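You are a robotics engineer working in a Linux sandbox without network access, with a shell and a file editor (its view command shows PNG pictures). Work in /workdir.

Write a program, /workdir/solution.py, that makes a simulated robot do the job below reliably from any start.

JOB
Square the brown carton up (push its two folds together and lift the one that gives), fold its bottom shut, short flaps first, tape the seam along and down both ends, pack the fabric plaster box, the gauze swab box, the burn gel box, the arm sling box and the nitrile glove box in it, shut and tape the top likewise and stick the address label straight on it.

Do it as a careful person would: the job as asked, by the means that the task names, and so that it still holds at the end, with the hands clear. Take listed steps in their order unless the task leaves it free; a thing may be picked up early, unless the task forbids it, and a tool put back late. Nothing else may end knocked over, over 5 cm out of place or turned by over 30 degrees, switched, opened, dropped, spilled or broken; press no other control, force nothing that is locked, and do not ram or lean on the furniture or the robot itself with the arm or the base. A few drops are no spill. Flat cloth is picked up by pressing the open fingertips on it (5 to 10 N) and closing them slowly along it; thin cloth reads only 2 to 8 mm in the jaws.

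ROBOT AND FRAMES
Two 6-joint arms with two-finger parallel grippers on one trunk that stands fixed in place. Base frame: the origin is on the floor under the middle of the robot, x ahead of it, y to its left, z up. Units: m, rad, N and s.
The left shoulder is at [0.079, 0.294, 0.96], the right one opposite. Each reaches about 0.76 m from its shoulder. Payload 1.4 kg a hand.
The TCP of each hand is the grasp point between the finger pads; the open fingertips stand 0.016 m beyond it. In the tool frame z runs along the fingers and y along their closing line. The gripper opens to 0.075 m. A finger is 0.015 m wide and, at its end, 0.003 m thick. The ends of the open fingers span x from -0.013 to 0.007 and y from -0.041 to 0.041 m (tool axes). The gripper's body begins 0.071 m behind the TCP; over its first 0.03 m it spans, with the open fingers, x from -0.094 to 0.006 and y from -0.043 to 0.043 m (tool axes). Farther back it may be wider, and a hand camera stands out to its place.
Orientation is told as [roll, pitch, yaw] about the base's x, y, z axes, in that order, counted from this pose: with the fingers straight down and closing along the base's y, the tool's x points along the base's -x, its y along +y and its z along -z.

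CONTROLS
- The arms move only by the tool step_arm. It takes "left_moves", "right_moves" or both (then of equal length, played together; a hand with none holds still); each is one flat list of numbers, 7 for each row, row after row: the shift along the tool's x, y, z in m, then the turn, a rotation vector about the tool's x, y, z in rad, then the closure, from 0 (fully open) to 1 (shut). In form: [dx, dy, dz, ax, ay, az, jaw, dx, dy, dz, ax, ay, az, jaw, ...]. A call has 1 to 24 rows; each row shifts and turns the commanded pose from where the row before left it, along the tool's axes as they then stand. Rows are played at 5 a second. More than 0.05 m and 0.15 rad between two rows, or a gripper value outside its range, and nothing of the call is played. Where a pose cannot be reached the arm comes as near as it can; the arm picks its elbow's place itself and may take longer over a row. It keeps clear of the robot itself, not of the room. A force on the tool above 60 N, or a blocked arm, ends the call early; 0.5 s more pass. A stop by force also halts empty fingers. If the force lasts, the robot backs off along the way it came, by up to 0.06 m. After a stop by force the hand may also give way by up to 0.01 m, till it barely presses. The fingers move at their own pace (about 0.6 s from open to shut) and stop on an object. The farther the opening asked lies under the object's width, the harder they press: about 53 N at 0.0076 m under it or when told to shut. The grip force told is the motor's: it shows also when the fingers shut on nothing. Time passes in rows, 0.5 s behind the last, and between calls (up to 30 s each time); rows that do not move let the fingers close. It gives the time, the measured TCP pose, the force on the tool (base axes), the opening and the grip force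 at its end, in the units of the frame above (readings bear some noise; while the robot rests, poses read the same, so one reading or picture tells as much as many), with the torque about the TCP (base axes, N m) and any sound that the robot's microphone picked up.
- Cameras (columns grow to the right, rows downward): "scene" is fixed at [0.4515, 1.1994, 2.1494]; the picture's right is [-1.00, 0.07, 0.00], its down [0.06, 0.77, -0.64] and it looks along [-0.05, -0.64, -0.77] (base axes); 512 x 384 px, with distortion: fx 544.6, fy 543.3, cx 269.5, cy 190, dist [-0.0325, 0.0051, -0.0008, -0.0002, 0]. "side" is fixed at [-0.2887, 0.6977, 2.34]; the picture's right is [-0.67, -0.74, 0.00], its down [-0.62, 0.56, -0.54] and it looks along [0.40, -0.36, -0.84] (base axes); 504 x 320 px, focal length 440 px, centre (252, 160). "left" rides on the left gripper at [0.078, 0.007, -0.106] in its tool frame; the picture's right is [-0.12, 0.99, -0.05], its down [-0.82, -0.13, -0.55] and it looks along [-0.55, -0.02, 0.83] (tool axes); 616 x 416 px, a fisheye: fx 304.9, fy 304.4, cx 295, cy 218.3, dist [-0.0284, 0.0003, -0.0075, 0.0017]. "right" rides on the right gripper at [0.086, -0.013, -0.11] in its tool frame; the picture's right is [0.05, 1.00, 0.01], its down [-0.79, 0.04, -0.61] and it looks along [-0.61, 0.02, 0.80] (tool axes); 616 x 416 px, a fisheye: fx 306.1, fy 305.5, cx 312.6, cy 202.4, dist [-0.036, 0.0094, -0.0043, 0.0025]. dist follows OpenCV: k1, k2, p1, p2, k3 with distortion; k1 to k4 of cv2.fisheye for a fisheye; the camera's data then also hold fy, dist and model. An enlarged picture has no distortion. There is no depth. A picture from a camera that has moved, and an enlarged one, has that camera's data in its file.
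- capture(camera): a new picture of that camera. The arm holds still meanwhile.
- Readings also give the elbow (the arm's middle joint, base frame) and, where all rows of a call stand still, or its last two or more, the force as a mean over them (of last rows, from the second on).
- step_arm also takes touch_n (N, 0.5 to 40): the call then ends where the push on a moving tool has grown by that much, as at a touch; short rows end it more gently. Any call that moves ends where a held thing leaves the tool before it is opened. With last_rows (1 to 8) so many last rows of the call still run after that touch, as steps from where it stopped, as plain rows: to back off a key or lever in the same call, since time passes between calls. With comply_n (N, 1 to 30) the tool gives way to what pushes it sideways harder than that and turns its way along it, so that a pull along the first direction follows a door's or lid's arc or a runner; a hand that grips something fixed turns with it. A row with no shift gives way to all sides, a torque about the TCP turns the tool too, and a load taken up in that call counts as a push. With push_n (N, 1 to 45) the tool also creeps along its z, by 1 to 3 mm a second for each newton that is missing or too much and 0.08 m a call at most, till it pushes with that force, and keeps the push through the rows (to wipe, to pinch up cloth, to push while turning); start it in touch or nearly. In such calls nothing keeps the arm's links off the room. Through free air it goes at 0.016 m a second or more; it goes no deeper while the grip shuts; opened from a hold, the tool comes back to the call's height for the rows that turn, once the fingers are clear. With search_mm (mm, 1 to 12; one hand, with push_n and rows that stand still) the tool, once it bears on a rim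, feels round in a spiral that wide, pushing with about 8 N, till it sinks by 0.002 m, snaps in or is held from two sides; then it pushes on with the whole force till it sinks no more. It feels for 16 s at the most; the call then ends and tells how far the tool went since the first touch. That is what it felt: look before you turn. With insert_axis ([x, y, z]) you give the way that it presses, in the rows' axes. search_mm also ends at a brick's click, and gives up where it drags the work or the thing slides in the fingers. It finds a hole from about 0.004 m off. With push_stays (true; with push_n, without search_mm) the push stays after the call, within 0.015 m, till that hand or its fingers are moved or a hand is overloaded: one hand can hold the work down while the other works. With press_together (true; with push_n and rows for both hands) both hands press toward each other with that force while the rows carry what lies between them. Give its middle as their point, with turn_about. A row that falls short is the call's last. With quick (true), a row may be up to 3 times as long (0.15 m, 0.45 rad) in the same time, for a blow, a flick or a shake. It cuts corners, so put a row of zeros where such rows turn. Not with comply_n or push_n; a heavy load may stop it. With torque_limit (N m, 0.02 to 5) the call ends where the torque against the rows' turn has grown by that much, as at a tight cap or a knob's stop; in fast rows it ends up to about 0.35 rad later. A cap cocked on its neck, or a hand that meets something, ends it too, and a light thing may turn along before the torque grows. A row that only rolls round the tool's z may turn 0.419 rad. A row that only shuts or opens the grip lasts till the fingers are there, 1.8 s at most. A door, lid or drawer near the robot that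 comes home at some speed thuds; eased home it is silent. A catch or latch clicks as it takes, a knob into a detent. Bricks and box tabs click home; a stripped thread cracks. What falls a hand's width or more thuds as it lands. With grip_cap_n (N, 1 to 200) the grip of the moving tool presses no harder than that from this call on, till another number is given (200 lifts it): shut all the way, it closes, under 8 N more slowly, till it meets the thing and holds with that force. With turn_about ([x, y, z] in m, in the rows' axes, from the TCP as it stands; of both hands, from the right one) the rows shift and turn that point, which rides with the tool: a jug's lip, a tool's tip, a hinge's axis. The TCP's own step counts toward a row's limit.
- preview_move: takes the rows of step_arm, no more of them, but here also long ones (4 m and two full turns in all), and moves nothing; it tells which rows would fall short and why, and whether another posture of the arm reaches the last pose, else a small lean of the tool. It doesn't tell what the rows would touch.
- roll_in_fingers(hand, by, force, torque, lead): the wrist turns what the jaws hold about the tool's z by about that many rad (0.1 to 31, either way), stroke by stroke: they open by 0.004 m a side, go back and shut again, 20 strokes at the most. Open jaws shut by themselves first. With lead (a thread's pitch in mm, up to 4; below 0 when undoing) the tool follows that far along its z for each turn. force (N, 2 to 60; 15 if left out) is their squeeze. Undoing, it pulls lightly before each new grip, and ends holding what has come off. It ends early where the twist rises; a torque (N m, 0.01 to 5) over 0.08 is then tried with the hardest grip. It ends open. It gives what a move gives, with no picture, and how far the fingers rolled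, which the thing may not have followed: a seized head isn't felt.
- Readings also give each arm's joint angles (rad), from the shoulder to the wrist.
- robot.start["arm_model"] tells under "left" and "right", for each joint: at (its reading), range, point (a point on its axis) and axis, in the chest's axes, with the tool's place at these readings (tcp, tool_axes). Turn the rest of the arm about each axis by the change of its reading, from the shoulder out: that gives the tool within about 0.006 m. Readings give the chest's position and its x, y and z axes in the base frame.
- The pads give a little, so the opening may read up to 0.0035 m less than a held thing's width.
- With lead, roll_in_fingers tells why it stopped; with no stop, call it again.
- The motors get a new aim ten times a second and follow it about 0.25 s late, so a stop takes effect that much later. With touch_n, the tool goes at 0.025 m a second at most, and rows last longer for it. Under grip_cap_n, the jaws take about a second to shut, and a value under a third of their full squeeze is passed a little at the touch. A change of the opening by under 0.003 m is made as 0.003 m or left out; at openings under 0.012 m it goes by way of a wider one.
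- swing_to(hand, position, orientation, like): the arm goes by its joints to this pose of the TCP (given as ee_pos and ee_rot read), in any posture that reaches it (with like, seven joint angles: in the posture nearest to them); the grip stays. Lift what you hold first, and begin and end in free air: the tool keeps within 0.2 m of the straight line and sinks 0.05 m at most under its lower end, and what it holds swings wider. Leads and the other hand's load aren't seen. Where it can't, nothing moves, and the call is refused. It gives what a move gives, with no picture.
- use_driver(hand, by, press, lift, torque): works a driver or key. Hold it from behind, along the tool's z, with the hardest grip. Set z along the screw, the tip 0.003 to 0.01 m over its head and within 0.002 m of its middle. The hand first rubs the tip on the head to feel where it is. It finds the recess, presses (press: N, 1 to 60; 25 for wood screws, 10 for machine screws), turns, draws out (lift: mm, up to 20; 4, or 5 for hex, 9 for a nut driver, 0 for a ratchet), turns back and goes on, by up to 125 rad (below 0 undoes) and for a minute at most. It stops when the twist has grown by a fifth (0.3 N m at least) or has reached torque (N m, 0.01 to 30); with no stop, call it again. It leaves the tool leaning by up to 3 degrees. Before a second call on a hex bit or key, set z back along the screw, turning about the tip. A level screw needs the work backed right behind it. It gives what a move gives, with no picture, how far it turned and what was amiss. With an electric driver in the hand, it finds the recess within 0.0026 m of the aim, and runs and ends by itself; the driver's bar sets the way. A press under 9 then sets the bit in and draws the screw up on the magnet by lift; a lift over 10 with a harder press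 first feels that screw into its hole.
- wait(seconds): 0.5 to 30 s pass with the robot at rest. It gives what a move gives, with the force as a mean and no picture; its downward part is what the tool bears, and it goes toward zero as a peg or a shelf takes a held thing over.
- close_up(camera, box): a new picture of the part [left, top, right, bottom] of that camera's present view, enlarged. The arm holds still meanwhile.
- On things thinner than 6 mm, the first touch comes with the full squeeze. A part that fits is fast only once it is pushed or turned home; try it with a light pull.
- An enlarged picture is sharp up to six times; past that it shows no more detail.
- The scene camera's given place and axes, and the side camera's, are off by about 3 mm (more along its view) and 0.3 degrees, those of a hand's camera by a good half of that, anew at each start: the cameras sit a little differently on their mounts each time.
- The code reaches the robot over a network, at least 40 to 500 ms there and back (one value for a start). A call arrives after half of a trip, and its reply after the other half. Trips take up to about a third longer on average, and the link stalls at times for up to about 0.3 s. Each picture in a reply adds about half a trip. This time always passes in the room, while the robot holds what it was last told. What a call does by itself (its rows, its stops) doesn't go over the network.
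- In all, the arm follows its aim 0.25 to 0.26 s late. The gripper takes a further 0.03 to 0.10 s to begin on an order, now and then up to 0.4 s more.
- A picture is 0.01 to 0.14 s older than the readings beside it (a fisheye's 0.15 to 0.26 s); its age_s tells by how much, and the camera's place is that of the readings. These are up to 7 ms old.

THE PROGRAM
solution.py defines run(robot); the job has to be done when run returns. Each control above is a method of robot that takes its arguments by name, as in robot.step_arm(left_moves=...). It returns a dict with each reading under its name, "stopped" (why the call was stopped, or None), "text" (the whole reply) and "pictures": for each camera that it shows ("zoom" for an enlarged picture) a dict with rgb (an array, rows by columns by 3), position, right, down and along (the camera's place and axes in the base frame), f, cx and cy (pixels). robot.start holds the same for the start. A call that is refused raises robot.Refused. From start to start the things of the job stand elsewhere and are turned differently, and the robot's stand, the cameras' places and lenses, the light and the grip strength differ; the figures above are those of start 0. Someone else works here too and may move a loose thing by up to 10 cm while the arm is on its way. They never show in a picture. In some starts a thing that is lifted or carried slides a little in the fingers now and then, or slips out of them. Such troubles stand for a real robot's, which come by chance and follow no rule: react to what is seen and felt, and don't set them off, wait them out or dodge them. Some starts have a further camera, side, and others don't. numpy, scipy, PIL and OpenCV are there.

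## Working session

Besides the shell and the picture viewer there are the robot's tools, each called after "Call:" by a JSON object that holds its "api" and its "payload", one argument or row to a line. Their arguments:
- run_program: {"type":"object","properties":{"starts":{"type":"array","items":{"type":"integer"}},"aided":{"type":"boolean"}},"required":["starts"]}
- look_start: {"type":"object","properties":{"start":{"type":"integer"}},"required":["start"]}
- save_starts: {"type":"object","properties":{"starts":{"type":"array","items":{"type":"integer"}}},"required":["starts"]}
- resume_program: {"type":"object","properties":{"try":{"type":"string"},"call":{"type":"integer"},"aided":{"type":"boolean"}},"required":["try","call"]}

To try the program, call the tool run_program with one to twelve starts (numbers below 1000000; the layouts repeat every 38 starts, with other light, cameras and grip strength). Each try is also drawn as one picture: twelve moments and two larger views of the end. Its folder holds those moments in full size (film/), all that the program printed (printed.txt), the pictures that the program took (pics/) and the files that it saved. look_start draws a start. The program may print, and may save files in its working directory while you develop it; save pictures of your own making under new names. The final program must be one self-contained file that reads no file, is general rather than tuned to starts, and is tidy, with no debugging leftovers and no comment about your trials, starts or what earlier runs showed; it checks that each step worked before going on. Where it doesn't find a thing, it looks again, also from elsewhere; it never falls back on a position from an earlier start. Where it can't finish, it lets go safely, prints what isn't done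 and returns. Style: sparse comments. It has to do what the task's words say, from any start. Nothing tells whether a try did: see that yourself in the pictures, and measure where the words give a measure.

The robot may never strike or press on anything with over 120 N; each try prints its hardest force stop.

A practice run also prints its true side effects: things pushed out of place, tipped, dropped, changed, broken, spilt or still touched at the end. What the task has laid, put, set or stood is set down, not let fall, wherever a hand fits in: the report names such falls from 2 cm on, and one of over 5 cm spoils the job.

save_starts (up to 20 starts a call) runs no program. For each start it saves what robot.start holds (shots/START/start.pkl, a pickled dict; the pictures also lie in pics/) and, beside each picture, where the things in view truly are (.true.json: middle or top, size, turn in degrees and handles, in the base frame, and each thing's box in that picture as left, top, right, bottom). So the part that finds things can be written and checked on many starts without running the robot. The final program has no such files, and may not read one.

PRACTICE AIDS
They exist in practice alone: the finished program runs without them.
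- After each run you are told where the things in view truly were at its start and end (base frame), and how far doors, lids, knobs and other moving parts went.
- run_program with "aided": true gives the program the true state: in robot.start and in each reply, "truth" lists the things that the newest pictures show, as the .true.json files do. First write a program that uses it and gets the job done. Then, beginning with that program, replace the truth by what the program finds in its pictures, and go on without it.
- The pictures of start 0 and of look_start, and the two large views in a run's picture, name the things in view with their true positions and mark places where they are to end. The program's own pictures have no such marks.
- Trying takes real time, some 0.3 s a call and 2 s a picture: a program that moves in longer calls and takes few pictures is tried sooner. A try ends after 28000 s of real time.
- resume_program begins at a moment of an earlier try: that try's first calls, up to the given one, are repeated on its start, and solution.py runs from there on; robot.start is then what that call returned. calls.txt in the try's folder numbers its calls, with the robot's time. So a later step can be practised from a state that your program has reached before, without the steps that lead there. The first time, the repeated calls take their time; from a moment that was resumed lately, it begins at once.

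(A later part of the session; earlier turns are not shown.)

```bash
cd /workdir; sort -k3 -n /tmp/mem.txt | tail -3; cat src/40_plan.py src/10_space.py
```

```text
Mem:            3984        2040        1995          13         145        1944
Mem:            3984        2142        1433          13         640        1842
Mem:            3984        2178        1479          13         559        1806


# ---------------------------------------------------------------- planning

TRUNK = [Block(pose((-0.07, 0, 0.86)), (0.44, 0.9, 0.1)), Block(pose((-0.07, 0, 0.45)), (0.36, 0.36, 0.8)),
         Block(pose((-0.044, 0.01, 1.3)), (0.08, 0.09, 0.8))]


def all_axes(step=0.22):
    """Tool axes spread evenly over the directions from straight down to a little above level."""
    out = []
    for tilt in np.arange(0, 1.75, step):
        for bearing in np.linspace(0, 2 * np.pi, max(1, round(2 * np.pi * np.sin(tilt) / step)), endpoint=False):
            lean = turn(turn(Z, bearing) @ Y, -tilt) @ DOWN
            out += list(lean @ turn(Z, np.arange(20) * np.pi / 10))
    return np.array(out)


ANY_AXES = all_axes()


def facing(direction, within):
    return ANY_AXES[ANY_AXES[:, :, 2] @ unit(direction) > np.cos(within)]


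def clinging(lean):
    """Tool axes whose fingertips do not slip on a level face, as the fingers' smooth front edges do."""
    axes = facing(-Z, lean)
    return axes[np.abs(axes[:, 2, 0]) < 0.5]


def touching(place, axes, point=TIP):
    """Tool poses that bring a point of the tool to a place."""
    return pose(place, axes) @ pose(-np.asarray(point))


def pinches(places, closing, step=0.12):
    """Tool poses at the places that close along a direction."""
    axes = aim(closing, vec(0.31, 0.47, 0.83))[:, [1, 2, 0]] @ turn(Y, np.arange(0, 2 * np.pi, step))
    axes = np.vstack([axes, axes @ turn(Z, np.pi)])
    return pose(np.reshape(places, (-1, 1, 3)), axes).reshape(-1, 4, 4)


def unease(hand, T, obstacles, gap, room=0.015):
    """Cost of tool poses for being near joint limits or obstacles; over 100 where they cannot be taken."""
    q, margin = hand.joints(T)
    cost = np.where(margin > 0.05, 0.03 / np.maximum(margin, 0.05) ** 1.5 + 0.05 * norm(q[..., 4:]) ** 2, 1e4)
    usable = cost < 100
    if obstacles and usable.any():
        clear = hand.clearance(q[usable], obstacles, gap, room)
        cost[usable] += 4 * (1 - clear / room) ** 2 + 100 * (clear < 0)
    return cost


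def best_way(hand, stations, gap, liking=0.0, room=0.015, steady=3.0):
    """One pose from each station's (poses, obstacles), turning little between them. Returns the poses and their cost."""
    total, trail, last = None, [], None
    for T, obstacles in stations:
        if not len(T):
            return [], np.inf
        cost = unease(hand, T, obstacles, gap, room) + liking
        keep = np.argsort(cost)[:400]
        T, cost = T[keep], cost[keep]
        if last is None:
            total, back = cost, None
        else:
            turning = cdist(T[:, :3, :3].reshape(-1, 9), last[:, :3, :3].reshape(-1, 9)) / np.sqrt(2)
            through = total + steady * turning * (1 + 3 * turning)
            total, back = cost + through.min(axis=1), through.argmin(axis=1)
        trail.append((T, back))
        last = T
    k, way = total.argmin(), []
    for T, back in trail[::-1]:
        way.append(T[k])
        k = None if back is None else back[k]
    return way[::-1], total.min()


def feasible(plan, cost, what):
    if cost >= 100:
        raise NoRoom("there is no room to " + what)
    return plan


def passes(check, *arguments, but=NoRoom):
    try:
        check(*arguments)
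    except but:
        return False
    return True


def route(hand, start, end, obstacles, room=0.025):
    """Joint angles along a free way from start to end, or None."""
    weights = vec(0.45, 0.4, 0.35, 0.25, 0.2, 0.1)
    at_ends = np.minimum(hand.clearance(np.array([start, end]), obstacles) - 0.002, room)

    def free(q):
        needed = np.minimum((at_ends + 0.15 * cdist(q * weights, [start * weights, end * weights])).min(axis=1), room)
        return hand.clearance(q, obstacles) >= needed

    def line(a, b):
        return np.linspace(a, b, int(norm((b - a) * weights) / 0.012) + 2)

    if free(line(start, end)).all():
        return line(start, end)
    random = np.random.default_rng(0)
    backed = [hand.joints(shifted(T, up * Z) @ pose((0, 0, -back))) for T in hand.tool([start, end])
              for up, back in product((0, 0.03, 0.07, 0.14), (0, 0.03, 0.07, 0.12))]
    for count, spread in ((150, 0.3), (500, 0.55)):
        nodes = start + random.uniform(-0.15, 1.15, (count, 1)).clip(0, 1) * (end - start)
        nodes += random.normal(0, spread, (count, 6)) * random.uniform(0.2, 1, (count, 1))
        nodes = np.vstack([nodes.clip(LOW + 0.1, HIGH - 0.1)] + [q.clip(LOW + 0.05, HIGH - 0.05) for q, _ in backed])
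        nodes = np.vstack([start, end, nodes[free(nodes) & (norm(hand.joints(hand.tool(nodes))[0] - nodes) < 1e-3)]])
        length = cdist(nodes * weights, nodes * weights) + 0.01
        checked = set()
        for _ in range(2 * count):
            far, before = dijkstra(length, indices=1, return_predecessors=True)
            if np.isinf(far[0]):
                break
            path = [0]
            while path[-1] != 1:
                path.append(before[path[-1]])
            for a, b in zip(path, path[1:]):
                if (a, b) not in checked and not free(line(nodes[a], nodes[b])).all():
                    length[a, b] = length[b, a] = 0
                    break
                checked.add((a, b))
            else:
                return np.vstack([line(nodes[a], nodes[b]) for a, b in zip(path, path[1:])])
    return None


def travel(rig, hand, T, obstacles, gap=None):
    """Take a hand through free air to a pose."""
    if gap is not None and abs(gap - hand.goal.gap) > 0.002:
        rig.grip(hand, gap)
    obstacles = [*obstacles, *TRUNK, rig.other(hand).obstacle()]
    for room in (0.025, 0.04, 0.05):
        way = route(hand, np.clip(hand.joints(hand.goal.T)[0], LOW, HIGH), hand.joints(T)[0], obstacles, room)
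        if way is None:
            break
        hand.trim = np.zeros(6)
        if hand.adrift:
            rig.swing(hand, hand.goal.T)
        try:
            rig.go(hand, *hand.tool(way[:0:-3][::-1]), speed=0.15 if hand.thing else 0.22, spin=0.7)
        except Balked:
            continue
        if hand.adrift:
            rig.swing(hand, T)
        return
    raise NoRoom("the %s arm finds no free way" % hand.name)


def way_out(hand, T, obstacles, gap=None, way=None, room=0.028):
    """Poses that lead from this one into free air, about backwards or about in a given direction."""
    leans = np.array([(0, 0, 1)] + [(r * np.cos(a), r * np.sin(a), 1) for r in (0.35, 0.9) for a in np.arange(8) * np.pi / 4])
    steps = 0.012 * leans @ aim(-T[:3, 2] if way is None else way, vec(0.31, 0.47, 0.83)).T
    poses, clear = [T], [-1.0]
    while clear[-1] < room and len(poses) < 20:
        wanted = shifted(poses[-1], steps)
        q = hand.joints(wanted)[0].clip(LOW + 0.04, HIGH - 0.04)
        free = hand.clearance(q, obstacles, gap, room)
        k = np.argmax(free - 0.004 * norm(leans[:, :2]) - 3 * norm((hand.tool(q) - wanted)[:, :3, 3]))
        poses.append(hand.tool(q[k]))
        clear.append(free[k])
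    return poses[:np.argmax(clear) + 1]


def hover(rig, hand, T, obstacles, gap=None, way=None):
    """Travel to where the way out of a pose ends. Returns the way in."""
    poses = way_out(hand, T, [*obstacles, *TRUNK], gap, way)
    travel(rig, hand, poses[-1], obstacles, gap)
    return poses[-2::-1]


def reach(rig, hand, T, obstacles, gap=None, way=None):
    rig.go(hand, *hover(rig, hand, T, obstacles, gap, way), speed=0.07)
    rig.settle(hand, 0.002)


def withdraw(rig, hand, obstacles, way=None):
    hand.trim = np.zeros(6)
    rig.go(hand, *way_out(hand, hand.goal.T, [*obstacles, *TRUNK], None, way)[1:], speed=0.085)


def make_way(rig, hand, obstacles):
    if norm((hand.goal.T - hand.park)[:3, 3]) > 0.01:
        travel(rig, hand, hand.park, obstacles)


# ---------------------------------------------------------------- clearance

@dataclass
class Block:
    """A box-shaped obstacle; a contact that is meant is allowed for by slack."""
    T: np.ndarray
    size: np.ndarray
    slack: float = 0.0

    def distance(self, points):
        d = np.abs((points - self.T[:3, 3]) @ self.T[:3, :3]) - np.asarray(self.size) / 2
        return norm(np.maximum(d, 0)) + np.minimum(d.max(axis=-1), 0) + self.slack

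    @property
    def corners(self):
        return at(self.T, np.array(list(product((-0.5, 0.5), repeat=3))) * self.size)

    def edges(self):
        """Points on the edges, each with the edge's direction."""
        points = np.array(list(product(np.linspace(-0.42, 0.42, 7), (-0.5, 0.5), (-0.5, 0.5))))
        return np.vstack([np.c_[at(self.T, np.roll(points, k, axis=1) * self.size), np.tile(self.T[:3, k], (len(points), 1))]
                          for k in range(3) if self.size[k] > 0.005])

    def hides(self, eye, points):
        half = np.maximum(np.asarray(self.size) / 2 - self.slack - 0.0004, 0)
        start, way = (eye - self.T[:3, 3]) @ self.T[:3, :3], (points - eye) @ self.T[:3, :3] + 1e-12
        middle, reach = -start / way, half / np.abs(way)
        return (middle - reach).max(axis=-1).clip(0) < (middle + reach).min(axis=-1).clip(None, 1)


class Drum(Block):
    """A cylinder about the z axis."""

    def distance(self, points):
        own = (points - self.T[:3, 3]) @ self.T[:3, :3]
        d = np.stack([norm(own[..., :2]), np.abs(own[..., 2])], axis=-1) - self.size[1:] / 2
        return norm(np.maximum(d, 0)) + np.minimum(d.max(axis=-1), 0) + self.slack

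    def edges(self):
        axes = turn(Z, np.linspace(0, 2 * np.pi, int(8 + 300 * self.size[0]), endpoint=False))
        return np.vstack([np.c_[at(self.T, (axes @ X + end * Z) * self.size / 2), axes @ Y @ self.T[:3, :3].T] for end in (-1, 1)])

    def hides(self, eye, points):
        back = points[..., None, :] + np.geomspace(0.002, 0.16, 14)[:, None] * unit(eye - points)[..., None, :]
        return self.distance(back).min(axis=-1) < -0.0004


@dataclass
class Cluster:
    """An obstacle made of balls, each as x, y, z and radius."""
    balls: np.ndarray

    def distance(self, points):
        return (cdist(points.reshape(-1, 3), self.balls[:, :3]) - self.balls[:, 3]).min(axis=1).reshape(points.shape[:-1])

    def hides(self, eye, points):
        rays, balls = points.reshape(-1, 3) - eye, self.balls[:, :3] - eye
        along = np.float32(unit(rays)) @ np.float32(balls).T
        grazing = np.sqrt(np.maximum(norm(balls) ** 2 - (self.balls[:, 3] + 0.005) ** 2, 0.03 ** 2))
        met = (along > np.float32(grazing)) & (along < np.float32(norm(rays))[:, None])
        return met.any(axis=1).reshape(points.shape[:-1])


def string(start, end, radius, count):
    return np.linspace(vec(*start, radius), vec(*end, radius), count)


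def placed(T, balls):
    centres = balls[:, :3] @ T[..., :3, :3].mT + T[..., None, :3, 3]
    return np.concatenate([centres, np.broadcast_to(balls[:, 3:], centres.shape[:-1] + (1,))], axis=-1)


# z, thickness and the x of the back edge
SECTIONS = ((0.0145, 0.003, -0.008), (0.009, 0.004, -0.014), (0.003, 0.005, -0.019), (-0.004, 0.007, -0.025),
            (-0.012, 0.011, -0.032), (-0.022, 0.015, -0.039), (-0.033, 0.019, -0.05), (-0.046, 0.023, -0.072),
            (-0.06, 0.026, -0.098))
FINGER = np.vstack([string((back + t / 2, t / 2, z), (0.007 - t / 2, t / 2, z), t / 2, 4) for z, t, back in SECTIONS])
PALM = np.vstack([string((-0.088, y, -0.083), (-0.005, y, -0.083), 0.015, 5) for y in (-0.033, 0, 0.033)]
                 + [string((-0.044, 0, -0.11), (-0.044, 0, -0.18), 0.036, 3),
                    string((0.005, 0, -0.128), (0.065, 0, -0.122), 0.012, 4), [(0.087, 0, -0.118, 0.026)]])
LIMBS = (string((0, 0, 0.09), (0, 0, UPPER), 0.05, 4),
         np.vstack([string((-0.057, -0.028, 0.018), (-0.057, 0.028, 0.018), 0.058, 2),
                    np.linspace((-0.06, 0, 0.09, 0.041), (-0.06, 0, 0.246, 0.051), 5)]),
         np.vstack([string((-0.04, 0, WRIST), (-0.075, 0, WRIST), 0.036, 2), [(-0.055, 0, 0.03, 0.036)]]))
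OWN_ARM = Cluster(string((0, 0, 0), (0, 0, UPPER), 0.05, 7))


def tool_balls(gap):
    finger = FINGER + (0, gap / 2, 0, 0)
    return np.vstack([finger, finger * (1, -1, 1, 1), PALM])


def clearance(balls, obstacles, enough=0.05):
    """Least distance between each set of balls and the obstacles."""
    least = np.full(len(balls), enough)
    leaders = np.arange(balls.shape[1]) // 6 * 6
    reach = np.maximum.reduceat(norm(balls[..., :3] - balls[:, leaders, :3]) + balls[..., 3], leaders[::6], axis=1)
    for obstacle in obstacles:
        near = obstacle.distance(balls[:, ::6, :3]) - reach < least[:, None]
        if near.any():
            sets, which = np.nonzero(near[:, leaders // 6])
            np.minimum.at(least, sets, obstacle.distance(balls[sets, which, :3]) - balls[sets, which, 3])
    return least


def eased(blocks, slack):
    return [replace(block, slack=slack) for block in blocks]
```

```bash
cd /workdir; for s in 76 45 98 109; do echo "#### $s"; grep -E "TEXT|TROUBLE|^==" runs/096_start$s/log.txt | cut -c1-330 | tail -14; done
```

```text
#### 76
1049 TEXT withdraw:185<loosen:151<passes:87 stops so far: 1
1050 TEXT withdraw:185<loosen:151<passes:87 stops so far: 1
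1052 TEXT travel:147<make_way:190<park:156 stops so far: 1
1054 TEXT travel:147<hover:174<lay:56 stops so far: 1
1055 TEXT travel:147<hover:174<lay:56 stops so far: 1
1058 TEXT travel:147<hover:174<reach:179 stops so far: 1
1059 TEXT reach:179<lay:58<put_down:134 stops so far: 1
1060 TEXT reach:180<lay:58<put_down:134 stops so far: 1
1061 TEXT lay:60<put_down:134<park:155 stops so far: 1
1062 TEXT lay:62<put_down:134<park:155 stops so far: 1
1063 TEXT lay:63<put_down:134<park:155 stops so far: 1
1064 TEXT withdraw:185<lay:65<put_down:134 stops so far: 1
1065 TEXT travel:147<make_way:190<park:156 stops so far: 1
1066 TEXT travel:147<make_way:190<park:156 stops so far: 1
#### 45
332 TEXT brace:148<tape_seam:174 left hand OOR: row 6 (row 6: the arm would meet the other arm; short by 0.01 m and 0.035 rad)
360 TEXT go:83<hover:87<cut:125 right hand OOR: row 9 (row 9: the arm would meet the other arm; short by 0.007 m and 0.035 rad)
361 TEXT hover:88<cut:125<tape_seam:175 right hand OOR: row 1 (row 1: the arm would meet the other arm; short by 0.007 m and 0.035 rad)
362 TEXT hover:88<cut:125<tape_seam:175 right hand OOR: row 1 (row 1: the arm would meet the other arm; short by 0.009 m and 0.052 rad)
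363 TEXT hover:88<cut:125<tape_seam:175 right hand OOR: row 1 (row 1: the arm would meet the other arm; short by 0.009 m and 0.052 rad)
363 TROUBLE a pose was out of reach settle:241<hover:88<cut:125<tape_seam:175<persist:35
365 TEXT passes:87<let_go:158 right hand OOR: row 1 (row 1: the arm would meet the other arm; short by 0.045 m and 0.14 rad)
366 TEXT withdraw:185<loosen:151<passes:87 left hand OOR: row 1 (row 1: the arm would meet the other arm; short by 0.007 m and 0.0 rad)
484 TEXT brace:148<tape_seam:174 left hand OOR: row 2 (row 2: the arm would meet the other arm; short by 0.011 m and 0.035 rad)
485 TEXT go:83<press:93<roll:106 left hand OOR: row 1 (row 1: the arm would meet the other arm; short by 0.008 m and 0.035 rad) right hand OOR: row 1 (row 1: the arm would meet the other arm; short by 0.014 m and 0.052 rad)
485 TROUBLE a pose was out of reach press:93<roll:106<tape_seam:175<persist:35
487 TEXT passes:87<let_go:158 right hand OOR: row 1 (row 1: the arm would meet the other arm; short by 0.011 m and 0.035 rad)
597 TEXT brace:148<tape_seam:174 left hand OOR: row 7 (row 7: the arm would meet the other arm; short by 0.004 m and 0.017 rad)
599 TROUBLE the carton gives way to the roller press:99<roll:106<tape_seam:175<persist:35
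#### 98
697 TEXT withdraw:185<loosen:151<passes:87 stops so far: 2
698 TEXT travel:147<make_way:190<park:156 stops so far: 2
699 TEXT travel:147<make_way:190<park:156 stops so far: 2
700 TEXT travel:147<hover:174<lay:56 stops so far: 2
702 TEXT travel:147<hover:174<reach:179 stops so far: 2
703 TEXT reach:179<lay:58<put_down:134 stops so far: 2
704 TEXT reach:180<lay:58<put_down:134 stops so far: 2
705 TEXT reach:180<lay:58<put_down:134 stops so far: 2
706 TEXT reach:180<lay:58<put_down:134 stops so far: 2
707 TEXT lay:60<put_down:134<park:155 stops so far: 2
708 TEXT lay:62<put_down:134<park:155 stops so far: 2
709 TEXT lay:63<put_down:134<park:155 stops so far: 2
710 TEXT withdraw:185<lay:65<put_down:134 stops so far: 2
711 TEXT travel:147<make_way:190<park:156 stops so far: 2
#### 109
== 1 lay the tape gun ready call 86 t=120 real 275 cpu 56
== 2 make room call 106 t=152 real 326 cpu 59
== 3 square the carton call 106 t=152 real 326 cpu 59
== 4 make room call 139 t=213 real 382 cpu 61
== 5 stand the carton up call 139 t=213 real 382 cpu 61
== 6 fold the bottom's short flaps call 157 t=253 real 420 cpu 64
== 7 fold the bottom's long flaps call 186 t=316 real 472 cpu 67
== 8 tape the bottom call 235 t=408 real 583 cpu 70
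323 TEXT go:83<press:93<roll:106 right hand OOR: row 1 (row 1: the arm would meet the other arm; short by 0.01 m and 0.035 rad)
323 TROUBLE a pose was out of reach press:93<roll:106<tape_seam:175<persist:35
325 TEXT passes:87<let_go:158 right hand OOR: row 1 (row 1: the arm would meet the other arm; short by 0.01 m and 0.035 rad)
328 TEXT travel:147<make_way:190<park:156 left hand OOR: row 17 (row 17: joint 4 at its end (1 is at the shoulder); short by 0.023 m and 0.017 rad)
378 TROUBLE the carton is not to be found seek:165<find:168<persist:33
421 TROUBLE the carton is not to be found seek:165<find:168<persist:33
```

```bash
cd /workdir; pkill -f "free -m"; ps aux | grep -E "sleep|while" | head; cat dev/main.py; cat dev/lib.py
```

```text
agent    12390  0.0  0.0   7696  3428 ?        S    19:58   0:00 sleep 60
agent    12400  0.0  0.0   4320  2676 ?        S    19:58   0:00 grep -E sleep|while
from lib import *
import lib
TN={'tape gun':'red tape gun','label feeder':'address label'}
LAST=[]
lib.DEBUG=lambda w,views,thing,found,support,share: LAST.append((views,thing,found,support,share))
def err(a,c):
    d=mm((a.T-c.T)[:3,3]); r=np.degrees(log(a.T[:3,:3]@c.T[:3,:3].T)).round().astype(int)
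    return '%d,%d,%d/%d'%(*d,r[2])+('(%d,%d)'%tuple(r[:2]) if np.abs(r[:2]).max()>1 else '')
_glance=Bench.glance
def glance(s,*guesses,spread=None):
    b=s.rig; b.fresh=[]; KEEP[0]=1; LAST.clear(); t0=time.process_time()
    r=_glance(s,*guesses,spread=spread); KEEP[0]=0
    views,_,f,sup,sh=next((x for x in LAST if x[2] is r),LAST[-1]); txt=''
    if isinstance(f,Carton):
        txt=folds(f)
        if sum(n.endswith('flap') for n in set(b.fresh))>=2:
            c=true_carton(b,False); txt+=' ERR '+err(f,c)+' sh%d '%np.degrees(c.shear)+' '.join('%s%s=%d'%(n[0],'bt'[e>0],np.degrees(a)) for (n,e),a in c.folds.items() if abs(a-f.folds.get((n,e),0))>.09 and any(n in x and ('top' if e>0 else 'bottom') in x for x in b.fresh))
    elif TN.get(f.name,f.name) in b.fresh:
        t=b.T[TN.get(f.name,f.name)]; txt='ERR %s/%d tilt%s'%(mm(f.T[:3,3]-t['centre']),np.degrees(wrap(yaw_of(f.T[:,0])-rad(t['yaw']),FLAT)),t.get('tilt'))
    say(b.n,'SEE' if r else 'MISS',f.name[:7],callers().replace('find:','').split('<',1)[-1] if 'find:' in callers()[:5] else callers().rsplit('<',1)[0],''.join(v.name[:2] for v in views),'%d/%d'%(sup*100,sh*100),'d',err(f,guesses[0]),txt)
    os.makedirs('fit',exist_ok=True)
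    if views: grid([overlay(v,f.shape(),360,s.others(f)) for v in views],4,'fit/%d.jpg'%b.n); pickle.dump(([lean(v) for v in views],guesses,spread,s.others(f),f),open('fit/%d.pkl'%b.n,'wb'))
    return r
def lean(v):
    import copy; v=copy.copy(v); v.__dict__.pop('tones',None); return v
Bench.glance=glance
_let=lib.let_go
def let_go(b,w):
    e=sys.exception(); say(b.n,'TROUBLE',e,where(e)); print(' ',b.n,where(e)[:70]); b.snap(w.carton.T[:3,3],.35); _let(b,w)
lib.let_go=let_go
_roll=Strip.roll
def roll(s,*a): n=s.rig.n; ok=_roll(s,*a); say(s.rig.n,'roll',a[0],ok,s.rig.n-n,'calls off',mm(s.off)); return ok
Strip.roll=roll
def main(robot,resume=None,upto=99):
    t0=time.time(); words='survey'; k0=0
    try:
        if resume: k0=resume[1]; b,w,lay=load(robot,resume[0],str(k0))
        else:
            b=Rig(robot); views,P=survey(b); b.save('cal'); pickle.dump(([lean(v) for v in views],P),open('views.pkl','wb')); w=Bench(b,views,P); del views; LAST.clear()
        if k0==0: persist(b,w,lambda:bring_within_reach(b,w)); lay=Layout(b,w)
        say('layout',*[gs(T) for T in (lay.folding[-1],lay.taping[-1],lay.folding[1],lay.taping[1],lay.rest)])
        for k,(words,step) in list(enumerate(steps_of(b,w,lay)))[k0:]:
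            b.save(str(k),w,lay); say('== %d %s call %d t=%d real %d cpu %d'%(k,words,b.n,b.t,time.time()-t0,time.process_time()),*NOTES); NOTES.clear()
            if k>=upto: break
            persist(b,w,step)
        import resource; print('DONE',b.n,'calls',round(time.time()-t0),'s',resource.getrusage(0).ru_maxrss>>10,'MB')
    except Failed as e: print('FAILED',words,b.n,e,where(e)); say('FAILED',e,where(e),tried(),*NOTES)
import glob, os, pickle, time, sys, json
for _f in sorted(glob.glob('/workdir/src/[0-9]*.py')): exec(compile(open(_f).read(),_f,'exec'))
np.set_printoptions(precision=3,suppress=True,linewidth=200)
A=np.array; NOTES=[]; KEEP=[0]
import warnings; warnings.filterwarnings('ignore','Optimal rotation')
def say(*a):
    with open('log.txt','a') as f: print(*a,file=f)
def callers(f=None):
    f=f or sys._getframe(1); out=[]
    while f:
        if '/src/' in f.f_code.co_filename and '20_' not in f.f_code.co_filename and '90_' not in f.f_code.co_filename: out.append('%s:%d'%(f.f_code.co_name,f.f_lineno))
        f=f.f_back
    return '<'.join(out[:3])
def where(e):
    import traceback; return '<'.join('%s:%d'%(t.name,t.lineno) for t in traceback.extract_tb(e.__traceback__)[::-1] if '/src/' in t.filename and t.name not in('feasible','move','go','<lambda>'))
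_Rig=Rig
class Rig(_Rig):
    def __init__(s,robot):
        s.n=0; s.T={}; s.fresh=[]; s.t=0; s.take(robot.start); super().__init__(robot)
    def take(s,r):
        s.t=r.get('t',s.t)
        if r.get('truth'):
            s.fresh=s.fresh*KEEP[0]+[t['name'] for t in r['truth']]
            s.T.update({t['name'].replace('brown carton ',''):t for t in r['truth']})
        for k in r:
            if 'heard' in k and r[k]!='rip': say(s.n,'SOUND',r[k])
    def look(s,name,points=None): return super().look(name,points) if s.robot else s.camera(name)
    def call(s,name,**k):
        if s.robot is None:
            s.n+=1
            for h in s.hands:
                if name=='swing_to' and k['hand']==h.name: h.order=pose(k['position']+h.shift,Rotation.from_euler('xyz',k['orientation']).as_matrix()@DOWN)
                if h.name+'_moves' in k: h.gap=max((1-k[h.name+'_moves'][-1])*OPEN_WIDTH,h.thing.size[1] if isinstance(h.thing,(Box,Gun)) else 0)
            s.heard='rip snap'; return {'stopped':None,'text':''}
        try: r=super().call(name,**k)
        except s.robot.Refused as e: say(s.n,'refused',name,e); raise
        s.n+=1; s.take(r)
        s.line=[s.n,name,callers(),r.get('heard') or '']+[l for l in r.get('text','').split('\n') if name=='step_arm' and not l.startswith(('left_','right_','t:','chest','heard','truth')) and 'joints allow' not in l]
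        if s.line[4:]: say(s.n,'TEXT',callers(),*[l.replace('out of reach, approached as far as the arm can','OOR')[:170] for l in s.line[4:]])
        if name!='step_arm': s.who()
        if 't' in r: s.last={a:b for a,b in r.items() if a not in('pictures','truth')}
        if r['stopped']: say(s.n,'stopped',r['stopped'],callers())
        if TR and name=='step_arm' and s.n>=TR['after']:
            n=s.n; txt=TR['fn']() if TR['fn'] else ''
            for cam in TR['cams']:
                c=s.camera(cam); p=TR['p']() if callable(TR['p']) else TR['p']
                v=s.look(cam,A(p)+TR['r']*A([[1,.7,0],[-1,-.7,0],[1,-.7,0],[-1,.7,0]])@c.T[:3,:3].T) if cam in s.fixed else s.look(cam)
                im=cv2.resize((255*(v.rgb[...,::-1]/255.)**.7).astype(np.uint8),(TR['w'],TR['w']*3//4),interpolation=cv2.INTER_AREA); cv2.putText(im,str(n),(2,12),0,.45,(0,255,255),1); TR['ims'].append(im)
            if txt: print(n,txt)
            globals()['MOST_ROWS']=TR['rows']
            if len(TR['ims'])>=TR['most']: untrace(); raise Failed('trace done')
        return r
    def move(s,ways,*a_,**k):
        for h,w in ways.items():
            q,m=h.joints(A([a.T if isinstance(a,Aim) else a for a in w]))
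            if m.min()<-0.005: NOTES.append('limit %s %s J%d %.2f'%(h.name[0],callers(),np.minimum(q-LOW,HIGH-q)[m.argmin()].argmin()+1,m.min()))
        try: super().move(ways,*a_,**k); s.ideal()
        finally: s.robot and s.who(*ways)
    def who(s,*hs):
        with open('who.txt','a') as f: print(*s.line,*['%s%s g%.1f F%s e%s'%(h.name[0],mm(h.T[:3,3]),h.gap*1000,h.felt(h.goal.point).round(1),mm(h.miss)) for h in hs],file=f)
    def grip(s,h,gap,force=200):
        g=super().grip(h,gap,force); f=sys._getframe(1)
        return g if s.robot else CARD if f.f_code.co_name=='pinch_card' else f.f_locals['thing'].size[1] if f.f_code.co_name=='take' else g
    def swing(s,h,T): r=super().swing(h,T); s.ideal(); return r
    def ideal(s):
        for h in s.hands*(s.robot is None):
            q=h.joints(h.goal.T)[0]; h.q=h.joints(h.order)[0]-h.heading*h.stiction+(h.weight(q)-h.torques(q,h.goal.point,h.goal.push))/STIFFNESS; h.told=h.tool(h.q)
    def snap(s,p,r=0.2,cam='scene',tag=None):
        c=s.camera(cam); v=s.look(cam,A(p)+r*A([[1,.7,0],[-1,-.7,0],[1,-.7,0],[-1,.7,0]])@c.T[:3,:3].T)
        if v and s.robot: cv2.imwrite(f's_{s.n:03d}_{tag or cam}.png',v.rgb[...,::-1])
        return v
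    def ang(s):
        return ' '.join(''.join(w[0] for w in n.split()[:2])+'=%d'%t['now'] for n,t in sorted(s.T.items()) if 'now' in t and t['name'] in s.fresh)
    def save(s,tag,*more):
        if s.robot is None: return
        rb=s.robot; s.robot=None; pickle.dump((s,*more),open(f'ck_{tag}.pkl','wb')); s.robot=rb
def load(robot,run,tag):
    o=pickle.load(open(glob.glob(f'/workdir/runs/{run}*/ck_{tag}.pkl')[0],'rb')); o[0].robot=robot; o[0].heard=''
    if robot: o[0].take(robot.start)
    for h in o[0].hands: h.__dict__.setdefault('held',np.zeros((0,4)))
    if not hasattr(h,'park'): choose_parking(o[0],[])
    fix_cast(o[0])
    return o if len(o)>1 else o[0]
def tpose(t): return pose(t['centre'],turn(Z,rad(t['yaw'])))
def wire(im,v,T,size,col=(0,255,255),sc=1):
    c=A(list(product((-.5,.5),repeat=3)))
    for i in range(8):
        for j in range(i):
            if np.abs(c[i]-c[j]).sum()==1:
                uv=v.pixels(at(T,np.linspace(c[i],c[j],6)*size)); cv2.polylines(im,[(((uv+.5)*sc-.5)*8).astype(np.int32)],False,col,1,cv2.LINE_AA,3)
def grid(ims,cols,out='/workdir/view/a.png',sc=1):
    h=max(i.shape[0] for i in ims); w=max(i.shape[1] for i in ims); M=np.zeros((-(-len(ims)//cols)*h,cols*w,3),np.uint8)
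    for k,i in enumerate(ims): M[(k//cols)*h:(k//cols)*h+i.shape[0],(k%cols)*w:(k%cols)*w+i.shape[1]]=i
    cv2.imwrite(out,M if sc==1 else cv2.resize(M,None,fx=sc,fy=sc,interpolation=cv2.INTER_AREA))
def ortho(v,T,x0,x1,y0,y1,res=0.0005,step=0.02):
    xs=np.arange(x0,x1,res); ys=np.arange(y1,y0,-res); P=np.stack([*np.meshgrid(xs,ys),np.zeros((len(ys),len(xs)))],-1)
    uv=v.pixels(at(T,P)).astype(np.float32); im=cv2.remap(v.rgb[...,::-1],uv[...,0],uv[...,1],cv2.INTER_LINEAR)
    im=(255*(im/255.)**0.6).astype(np.uint8)
    if step:
        for x in np.arange(np.ceil(x0/step),x1/step)*step:
            cv2.putText(im,'%d'%round(x*1000),(int((x-x0)/res)-10,10),0,0.35,(0,255,255),1)
            for y in np.arange(np.ceil(y0/step),y1/step)*step: cv2.circle(im,(round((x-x0)/res),round((y1-y)/res)),1,(0,255,255),-1)
        for y in np.arange(np.ceil(y0/step),y1/step)*step: cv2.putText(im,'%d'%round(y*1000),(0,int((y1-y)/res)+4),0,0.35,(0,255,255),1)
    return im
BOXN=['fabric plaster box','gauze swab box','burn gel box','arm sling box','nitrile glove box']
def true_carton(b,look=True):
    P={}
    if look and b.robot is None: return b.lastc
    if look:
        p=getattr(b,'lastc',None); p=A(b.T['brown carton']['centre']) if p is None else p.T[:3,3]
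        for cam in b.fixed:
            b.fresh=[]; b.look(cam,p+0.25*A([[1,.7,0],[-1,-.7,0],[1,-.7,0],[-1,.7,0]])@b.fixed[cam].T[:3,:3].T); P.update({n:t for n,t in b.T.items() if t['name'] in b.fresh})
        for cam in (*b.fixed,'left','right'):
            if sum(n.endswith('flap') for n in P)<3: b.fresh=[]; b.look(cam); P.update({n:t for n,t in b.T.items() if t['name'] in b.fresh})
        if sum(n.endswith('flap') for n in P)<2: print('  no truth'); return b.lastc
    else: P={n:t for n,t in b.T.items() if t['name'] in b.fresh}
    sh=[t['now'] if n[0]!='b' else 180-t['now'] for n,t in P.items() if n.endswith('wall')]
    c=Carton(np.eye(4),rad(sh[0]) if sh else np.pi/2); a=[];w=[]
    for n,t in b.T.items():
        if n.endswith('flap'): c.folds[n.split()[0],TOP if 'top' in n else BOTTOM]=rad(t['now'])
    for n,t in P.items():
        if n=='brown carton': a.append(c.wall('front')[0][:3,3]); w.append(t['centre'])
        elif n.endswith('wall'): a.append(c.wall(n.split()[0])[0][:3,3]); w.append(t['centre'])
        elif n.endswith('flap'):
            F=c.flap(n.split()[0],TOP if 'top' in n else BOTTOM)[0]; a+=[F[:3,3],at(F,(0,0,FLAP/2))]; w+=[t['pivot'],t['centre']]
    a,w=A(a),A(w); Rm,e=Rotation.align_vectors(w-w.mean(0),a-a.mean(0)); Rm=Rm.as_matrix()
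    c.T=pose(w.mean(0)-Rm@a.mean(0),Rm)
    if e/np.sqrt(len(a))>0.002: say('  true_carton resid %.3f'%(e/np.sqrt(len(a))))
    b.lastc=c
    return c
def folds(c): return 'sh=%d '%np.degrees(c.shear)+' '.join('%s%s=%d'%(n[0],'bt'[e>0],np.degrees(a)) for (n,e),a in sorted(c.folds.items(),key=lambda k:k[0][::-1]) if abs(a)>0.04)
def draw_balls(v,balls,gam=0.55):
    im=(255*(v.rgb[...,::-1]/255.)**gam).astype(np.uint8); m=np.zeros(im.shape[:2],np.uint8)
    for p in balls:
        d=(p[:3]-v.T[:3,3])@v.T[:3,2]
        if d>0.03: cv2.circle(m,tuple((v.pixels(p[:3])*8).astype(int)),int(8*v.f[0]*p[3]/d),1,-1,8,3)
    cv2.drawContours(im,cv2.findContours(m,cv2.RETR_EXTERNAL,1)[0],-1,(0,255,255),1); return im
TR={}
def trace(p,r=0.3,cams=('scene',),fn=None,rows=24,w=320,after=0,most=99):
    TR.update(p=p,r=r,cams=cams,fn=fn,w=w,after=after,rows=rows,most=most); TR.setdefault('ims',[]); globals()['MOST_ROWS']=24 if after else rows
def untrace(cols=5):
    if TR.get('ims'): grid(TR['ims'],cols); grid(TR['ims'],cols,'trace.png')
    TR.clear(); globals()['MOST_ROWS']=24
def mm(v): return (np.asarray(v)*1000).round().astype(int)
def cstate(b):
    c=true_carton(b); return '%s c%s x%s z%s L%s R%s'%(folds(c),mm(c.T[:3,3]),c.T[:3,0].round(2),c.T[:3,2].round(2),b.left.felt().round(1),b.right.felt().round(1))
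def here(): return int(os.getcwd().split('start')[-1])
def why(h,way,obs,gap=None):
    out=[]
    for k,T in enumerate(way):
        o=obs[k] if isinstance(obs[0],list) else obs
        q,m=h.joints(T); B=h.balls(q,gap); d=[(x.distance(B[:,:3])-B[:,3]) for x in o]; i=int(np.argmin([x.min() for x in d]))
        out.append('z%s J%d:%.2f o%d/b%d:%d'%(T[:3,2].round(1),np.minimum(q-LOW,HIGH-q).argmin()+1,m,i,d[i].argmin(),d[i].min()*1000))
    print(h.name,' | '.join(out))
def look_from(b,h,eye,p,obs):
    cams=pose(eye,aim(p-eye,Z)@turn(Z,np.arange(24)*np.pi/12)); T=cams@inv(h.mount)
    cost=unease(h,T,obs+TRUNK+[b.other(h).obstacle()],None)
    if cost.min()<100: travel(b,h,T[cost.argmin()],obs); return True
    print('  cannot look from',eye)
def small(v,w=400): return cv2.resize((255*(v.rgb[...,::-1]/255.)**.6).astype(np.uint8),(w,int(w*.72)),interpolation=cv2.INTER_AREA)
def overlay(v,parts,w=400,hid=(),gam=.6):
    sc=w/v.rgb.shape[1]; im=cv2.resize((255*(v.rgb[...,::-1]/255.)**gam).astype(np.uint8),None,fx=sc,fy=sc,interpolation=cv2.INTER_AREA)
    if parts:
        e=np.vstack([p.edges() for p in parts])[:,:3]; e=e[v.sees(e,[*parts,*hid])]
        for u in v.pixels(e): cv2.circle(im,tuple((((u+.5)*sc-.5)*8).astype(int)),8,(0,255,255),-1,cv2.LINE_AA,3)
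    return im
def fix_cast(b,views=()):
    for n in (*b.fixed,'left','right'):
        c=b.fixed.get(n) or getattr(b,n).lens
        if not hasattr(c,'cast'):
            c.cast=np.zeros(3); c.arms=[]; T=c.T; c.T=c.told
            g=np.vstack([h.balls(h.joints(h.lens.told@inv(h.mount))[0],.075) for h in b.hands]); g=g[g[:,3]>.009,:3]
            c.cast=np.median(c.tones_at(c.pixels(g[c.sees(g)])),0)*(0,1,1); c.T=T
        for v in views:
            if v.name==n: v.cast=c.cast
DEBUG=None
class Fake: pass
class IdealBench(Bench):
    def __init__(s,st,jitter=None):
        d=pickle.load(open('/workdir/dev/benches.pkl','rb'))[st]; r=Fake(); r.start=pickle.load(open(f'/workdir/shots/{st}/start.pkl','rb')); s.rig=Rig(r); s.rig.robot=None
        J=np.eye(4) if jitter is None else jitter
        s.things={}; s.zones=[]; s.packed={}; s.table=d['table']; s.set_table(replace(TABLE,T=J@d['top']))
        for t in [Carton(np.eye(4),rad(2)),LEAFLET,FEEDER,GUN,*BOXES]:
            T,size=d['things'][t.name]; t=replace(t,T=J@T)
            s.note(replace(t,coloured=[Block(pose(),size)]) if isinstance(t,Box) else t)
        for h in s.rig.hands: s.rig.swing(h,h.park)
    def peek(s,t): return []
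    def glance(s,t,*a,spread=None): return t
    def seek(s,t,*a,spread=None): return s.note(t)
    def review(s): pass
def gs(T): return '%d,%d,%d'%(*(T[:2,3]*100).round(),round(np.degrees(yaw_of(T[:,0]))))
_choose=choose_ground; TRIED=[]
def choose_ground(bench,balls,room,liking,check,what):
    TRIED.clear()
    def chk(g):
        try: return check(g)
        except NoRoom as e: TRIED.append((gs(g),where(e).split('<')[0])); raise
    return _choose(bench,balls,room,liking,chk,what)
def tried():
    d={}
    for g,w in TRIED: d.setdefault(w,[]).append(g)
    return ' '.join('%s x%d [%s]'%(w,len(v),' '.join(v[:3])) for w,v in d.items())
def plan_view(w,title='',zones=True,extra=()):
    im=np.full((250,420,3),255,np.uint8); f=lambda P:np.c_[190-P[:,1]*270,255-P[:,0]*270].astype(np.int32)
    def blk(b,col):
        if isinstance(b,Cluster): [cv2.circle(im,tuple(map(int,f(p[None])[0])),int(p[3]*270),col,1) for p in b.balls[::3]]
        else: cv2.polylines(im,[cv2.convexHull(f(b.edges()[:,:3] if isinstance(b,Drum) else b.corners))],True,col,1)
    for u,z in w.zones*zones: blk(z,(200,230,200))
    for b in (w.top,TRUNK[0]): blk(b,(0,0,0))
    for t in w.things.values():
        for b in t.blocks(): blk(b,(255,0,0) if isinstance(t,Box) else (0,0,255) if isinstance(t,Gun) else (60,110,160))
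        if isinstance(t,Box): cv2.putText(im,t.name[0],tuple(map(int,f(t.T[None,:3,3])[0]+(-4,4))),0,.4,(0,0,0))
    for b in extra: blk(b,(255,0,255))
    for h in w.rig.hands: cv2.circle(im,tuple(map(int,f(h.base[None])[0])),5,(0,0,0),-1); cv2.circle(im,tuple(map(int,f(h.base[None])[0])),int(.6*270),(200,200,200),1)
    cv2.putText(im,str(title),(2,14),0,.5,(0,0,0)); return im
```

```bash
cd /workdir; for s in 76 98; do echo "#### $s"; grep -E "TEXT|TROUBLE|^==" runs/096_start$s/log.txt | grep -vE "[0-9] stops so far: [0-9]$" | cut -c1-400 ; done; tail -3 runs/096_start39/log.txt runs/096_start40/log.txt; tail -5 runs/096_start39/printed.txt
```

```text
#### 76
== 0 make room call 93 t=114 real 259 cpu 51
== 1 lay the tape gun ready call 115 t=156 real 294 cpu 55
== 2 make room call 135 t=182 real 343 cpu 58
== 3 square the carton call 135 t=182 real 343 cpu 58
== 4 make room call 168 t=240 real 399 cpu 60
== 5 stand the carton up call 168 t=240 real 399 cpu 60
== 6 fold the bottom's short flaps call 187 t=280 real 439 cpu 64
== 7 fold the bottom's long flaps call 218 t=340 real 489 cpu 67
== 8 tape the bottom call 268 t=430 real 600 cpu 70
== 9 make room call 393 t=611 real 872 cpu 75
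== 10 turn the carton over call 393 t=611 real 872 cpu 75
== 11 pack the boxes call 437 t=703 real 967 cpu 82
== 12 pack the boxes call 460 t=739 real 1008 cpu 85
== 13 pack the boxes call 487 t=791 real 1065 cpu 89
== 14 pack the boxes call 533 t=872 real 1156 cpu 97
== 15 pack the boxes call 583 t=949 real 1242 cpu 102
== 16 fold the top's short flaps call 606 t=987 real 1283 cpu 104
== 17 fold the top's long flaps call 633 t=1043 real 1337 cpu 108
== 18 tape the top call 681 t=1129 real 1475 cpu 110
768 TEXT brace:148<tape_seam:174 left hand OOR: row 6 (row 6: the arm would meet the other arm; short by 0.003 m and 0.017 rad)
780 TEXT go:83<hover:87<cut:125 right hand OOR: row 8 (row 8: the arm would meet the other arm; short by 0.006 m and 0.035 rad)
781 TEXT hover:88<cut:125<tape_seam:175 right hand OOR: row 1 (row 1: the arm would meet the other arm; short by 0.018 m and 0.052 rad)
782 TEXT hover:88<cut:125<tape_seam:175 right hand OOR: row 1 (row 1: the arm would meet the other arm; short by 0.02 m and 0.052 rad)
782 TROUBLE a pose was out of reach settle:241<hover:88<cut:125<tape_seam:175<persist:35
784 TEXT passes:87<let_go:158 right hand OOR: row 1 (row 1: the arm would meet the other arm; short by 0.049 m and 0.122 rad)
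787 TEXT withdraw:185<loosen:151<passes:87 right hand OOR: row 3 (row 3: the arm would meet the other arm; short by 0.006 m and 0.0 rad)
902 TEXT brace:148<tape_seam:174 left hand OOR: row 7 (row 7: the arm would meet the other arm; short by 0.008 m and 0.017 rad)
915 TEXT go:83<hover:87<cut:125 right hand OOR: row 4 (row 4: the arm would meet the other arm; short by 0.005 m and 0.0 rad)
915 TROUBLE a pose was out of reach hover:87<cut:125<tape_seam:175<persist:35
917 TEXT passes:87<let_go:158 right hand OOR: row 1 (row 1: the arm would meet the other arm; short by 0.035 m and 0.105 rad)
919 TEXT withdraw:185<loosen:151<passes:87 right hand OOR: row 2 (row 2: the arm would meet the other arm; short by 0.014 m and 0.0 rad)
1032 TEXT brace:148<tape_seam:174 left hand OOR: row 5 (row 5: the arm would meet the other arm; short by 0.006 m and 0.017 rad)
1045 TEXT go:83<cut:121<tape_seam:175 left hand OOR: row 1 (row 1: the arm would meet the other arm; short by 0.009 m and 0.035 rad) right hand OOR: row 1 (row 1: the arm would meet the other arm; short by 0.013 m and 0.07 rad)
1046 TEXT go:83<cut:121<tape_seam:175 stops so far: 1 stopped in row 1 (left hand): the arm was blocked (hand on something outside); the commanded pose is now the measured one
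1046 TROUBLE a move was stopped: stopped in row 1 (left hand): the arm was blocked (hand on something outside); the commanded pose is now the measured one cut:121<tape_seam:175<persist:35
#### 98
== 0 make room call 66 t=76 real 238 cpu 54
== 1 lay the tape gun ready call 106 t=185 real 352 cpu 65
== 2 make room call 125 t=215 real 385 cpu 66
== 3 square the carton call 125 t=215 real 385 cpu 66
== 4 make room call 196 t=361 real 505 cpu 80
== 5 stand the carton up call 196 t=361 real 505 cpu 80
205 TEXT stand_up:173<stand:207 stopped in row 6 (right hand): the held thing left the tool; the commanded pose is now the measured one
== 6 fold the bottom's short flaps call 217 t=411 real 552 cpu 83
== 7 fold the bottom's long flaps call 247 t=479 real 607 cpu 86
== 8 tape the bottom call 299 t=585 real 746 cpu 88
411 TEXT brace:148<tape_seam:174 left hand OOR: row 6 (row 6: the arm would meet the other arm; short by 0.012 m and 0.035 rad)
412 TEXT brace:148<tape_seam:174 left hand OOR: row 1 (row 1: the arm would meet the other arm; short by 0.011 m and 0.035 rad)
413 TEXT go:83<press:93<roll:106 stops so far: 1 stopped in row 2 (left hand): the arm was blocked (hand on something outside); the commanded pose is now the measured one
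413 TROUBLE a move was stopped: stopped in row 2 (left hand): the arm was blocked (hand on something outside); the commanded pose is now the measured one press:93<roll:106<tape_seam:175<persist:35
466 TROUBLE the carton is no longer where it was confirm:174<hold_long_flaps:139<tape_seam:163<persist:35
601 TEXT go:83<press:93<roll:106 stops so far: 2 stopped in row 4 (left hand): the arm was blocked (hand on something outside); the commanded pose is now the measured one
601 TROUBLE a move was stopped: stopped in row 4 (left hand): the arm was blocked (hand on something outside); the commanded pose is now the measured one press:93<roll:106<tape_seam:175<persist:35
693 TROUBLE the carton gives way to the roller press:99<roll:106<tape_seam:169<persist:35tail: option used in invalid context -- 3
```

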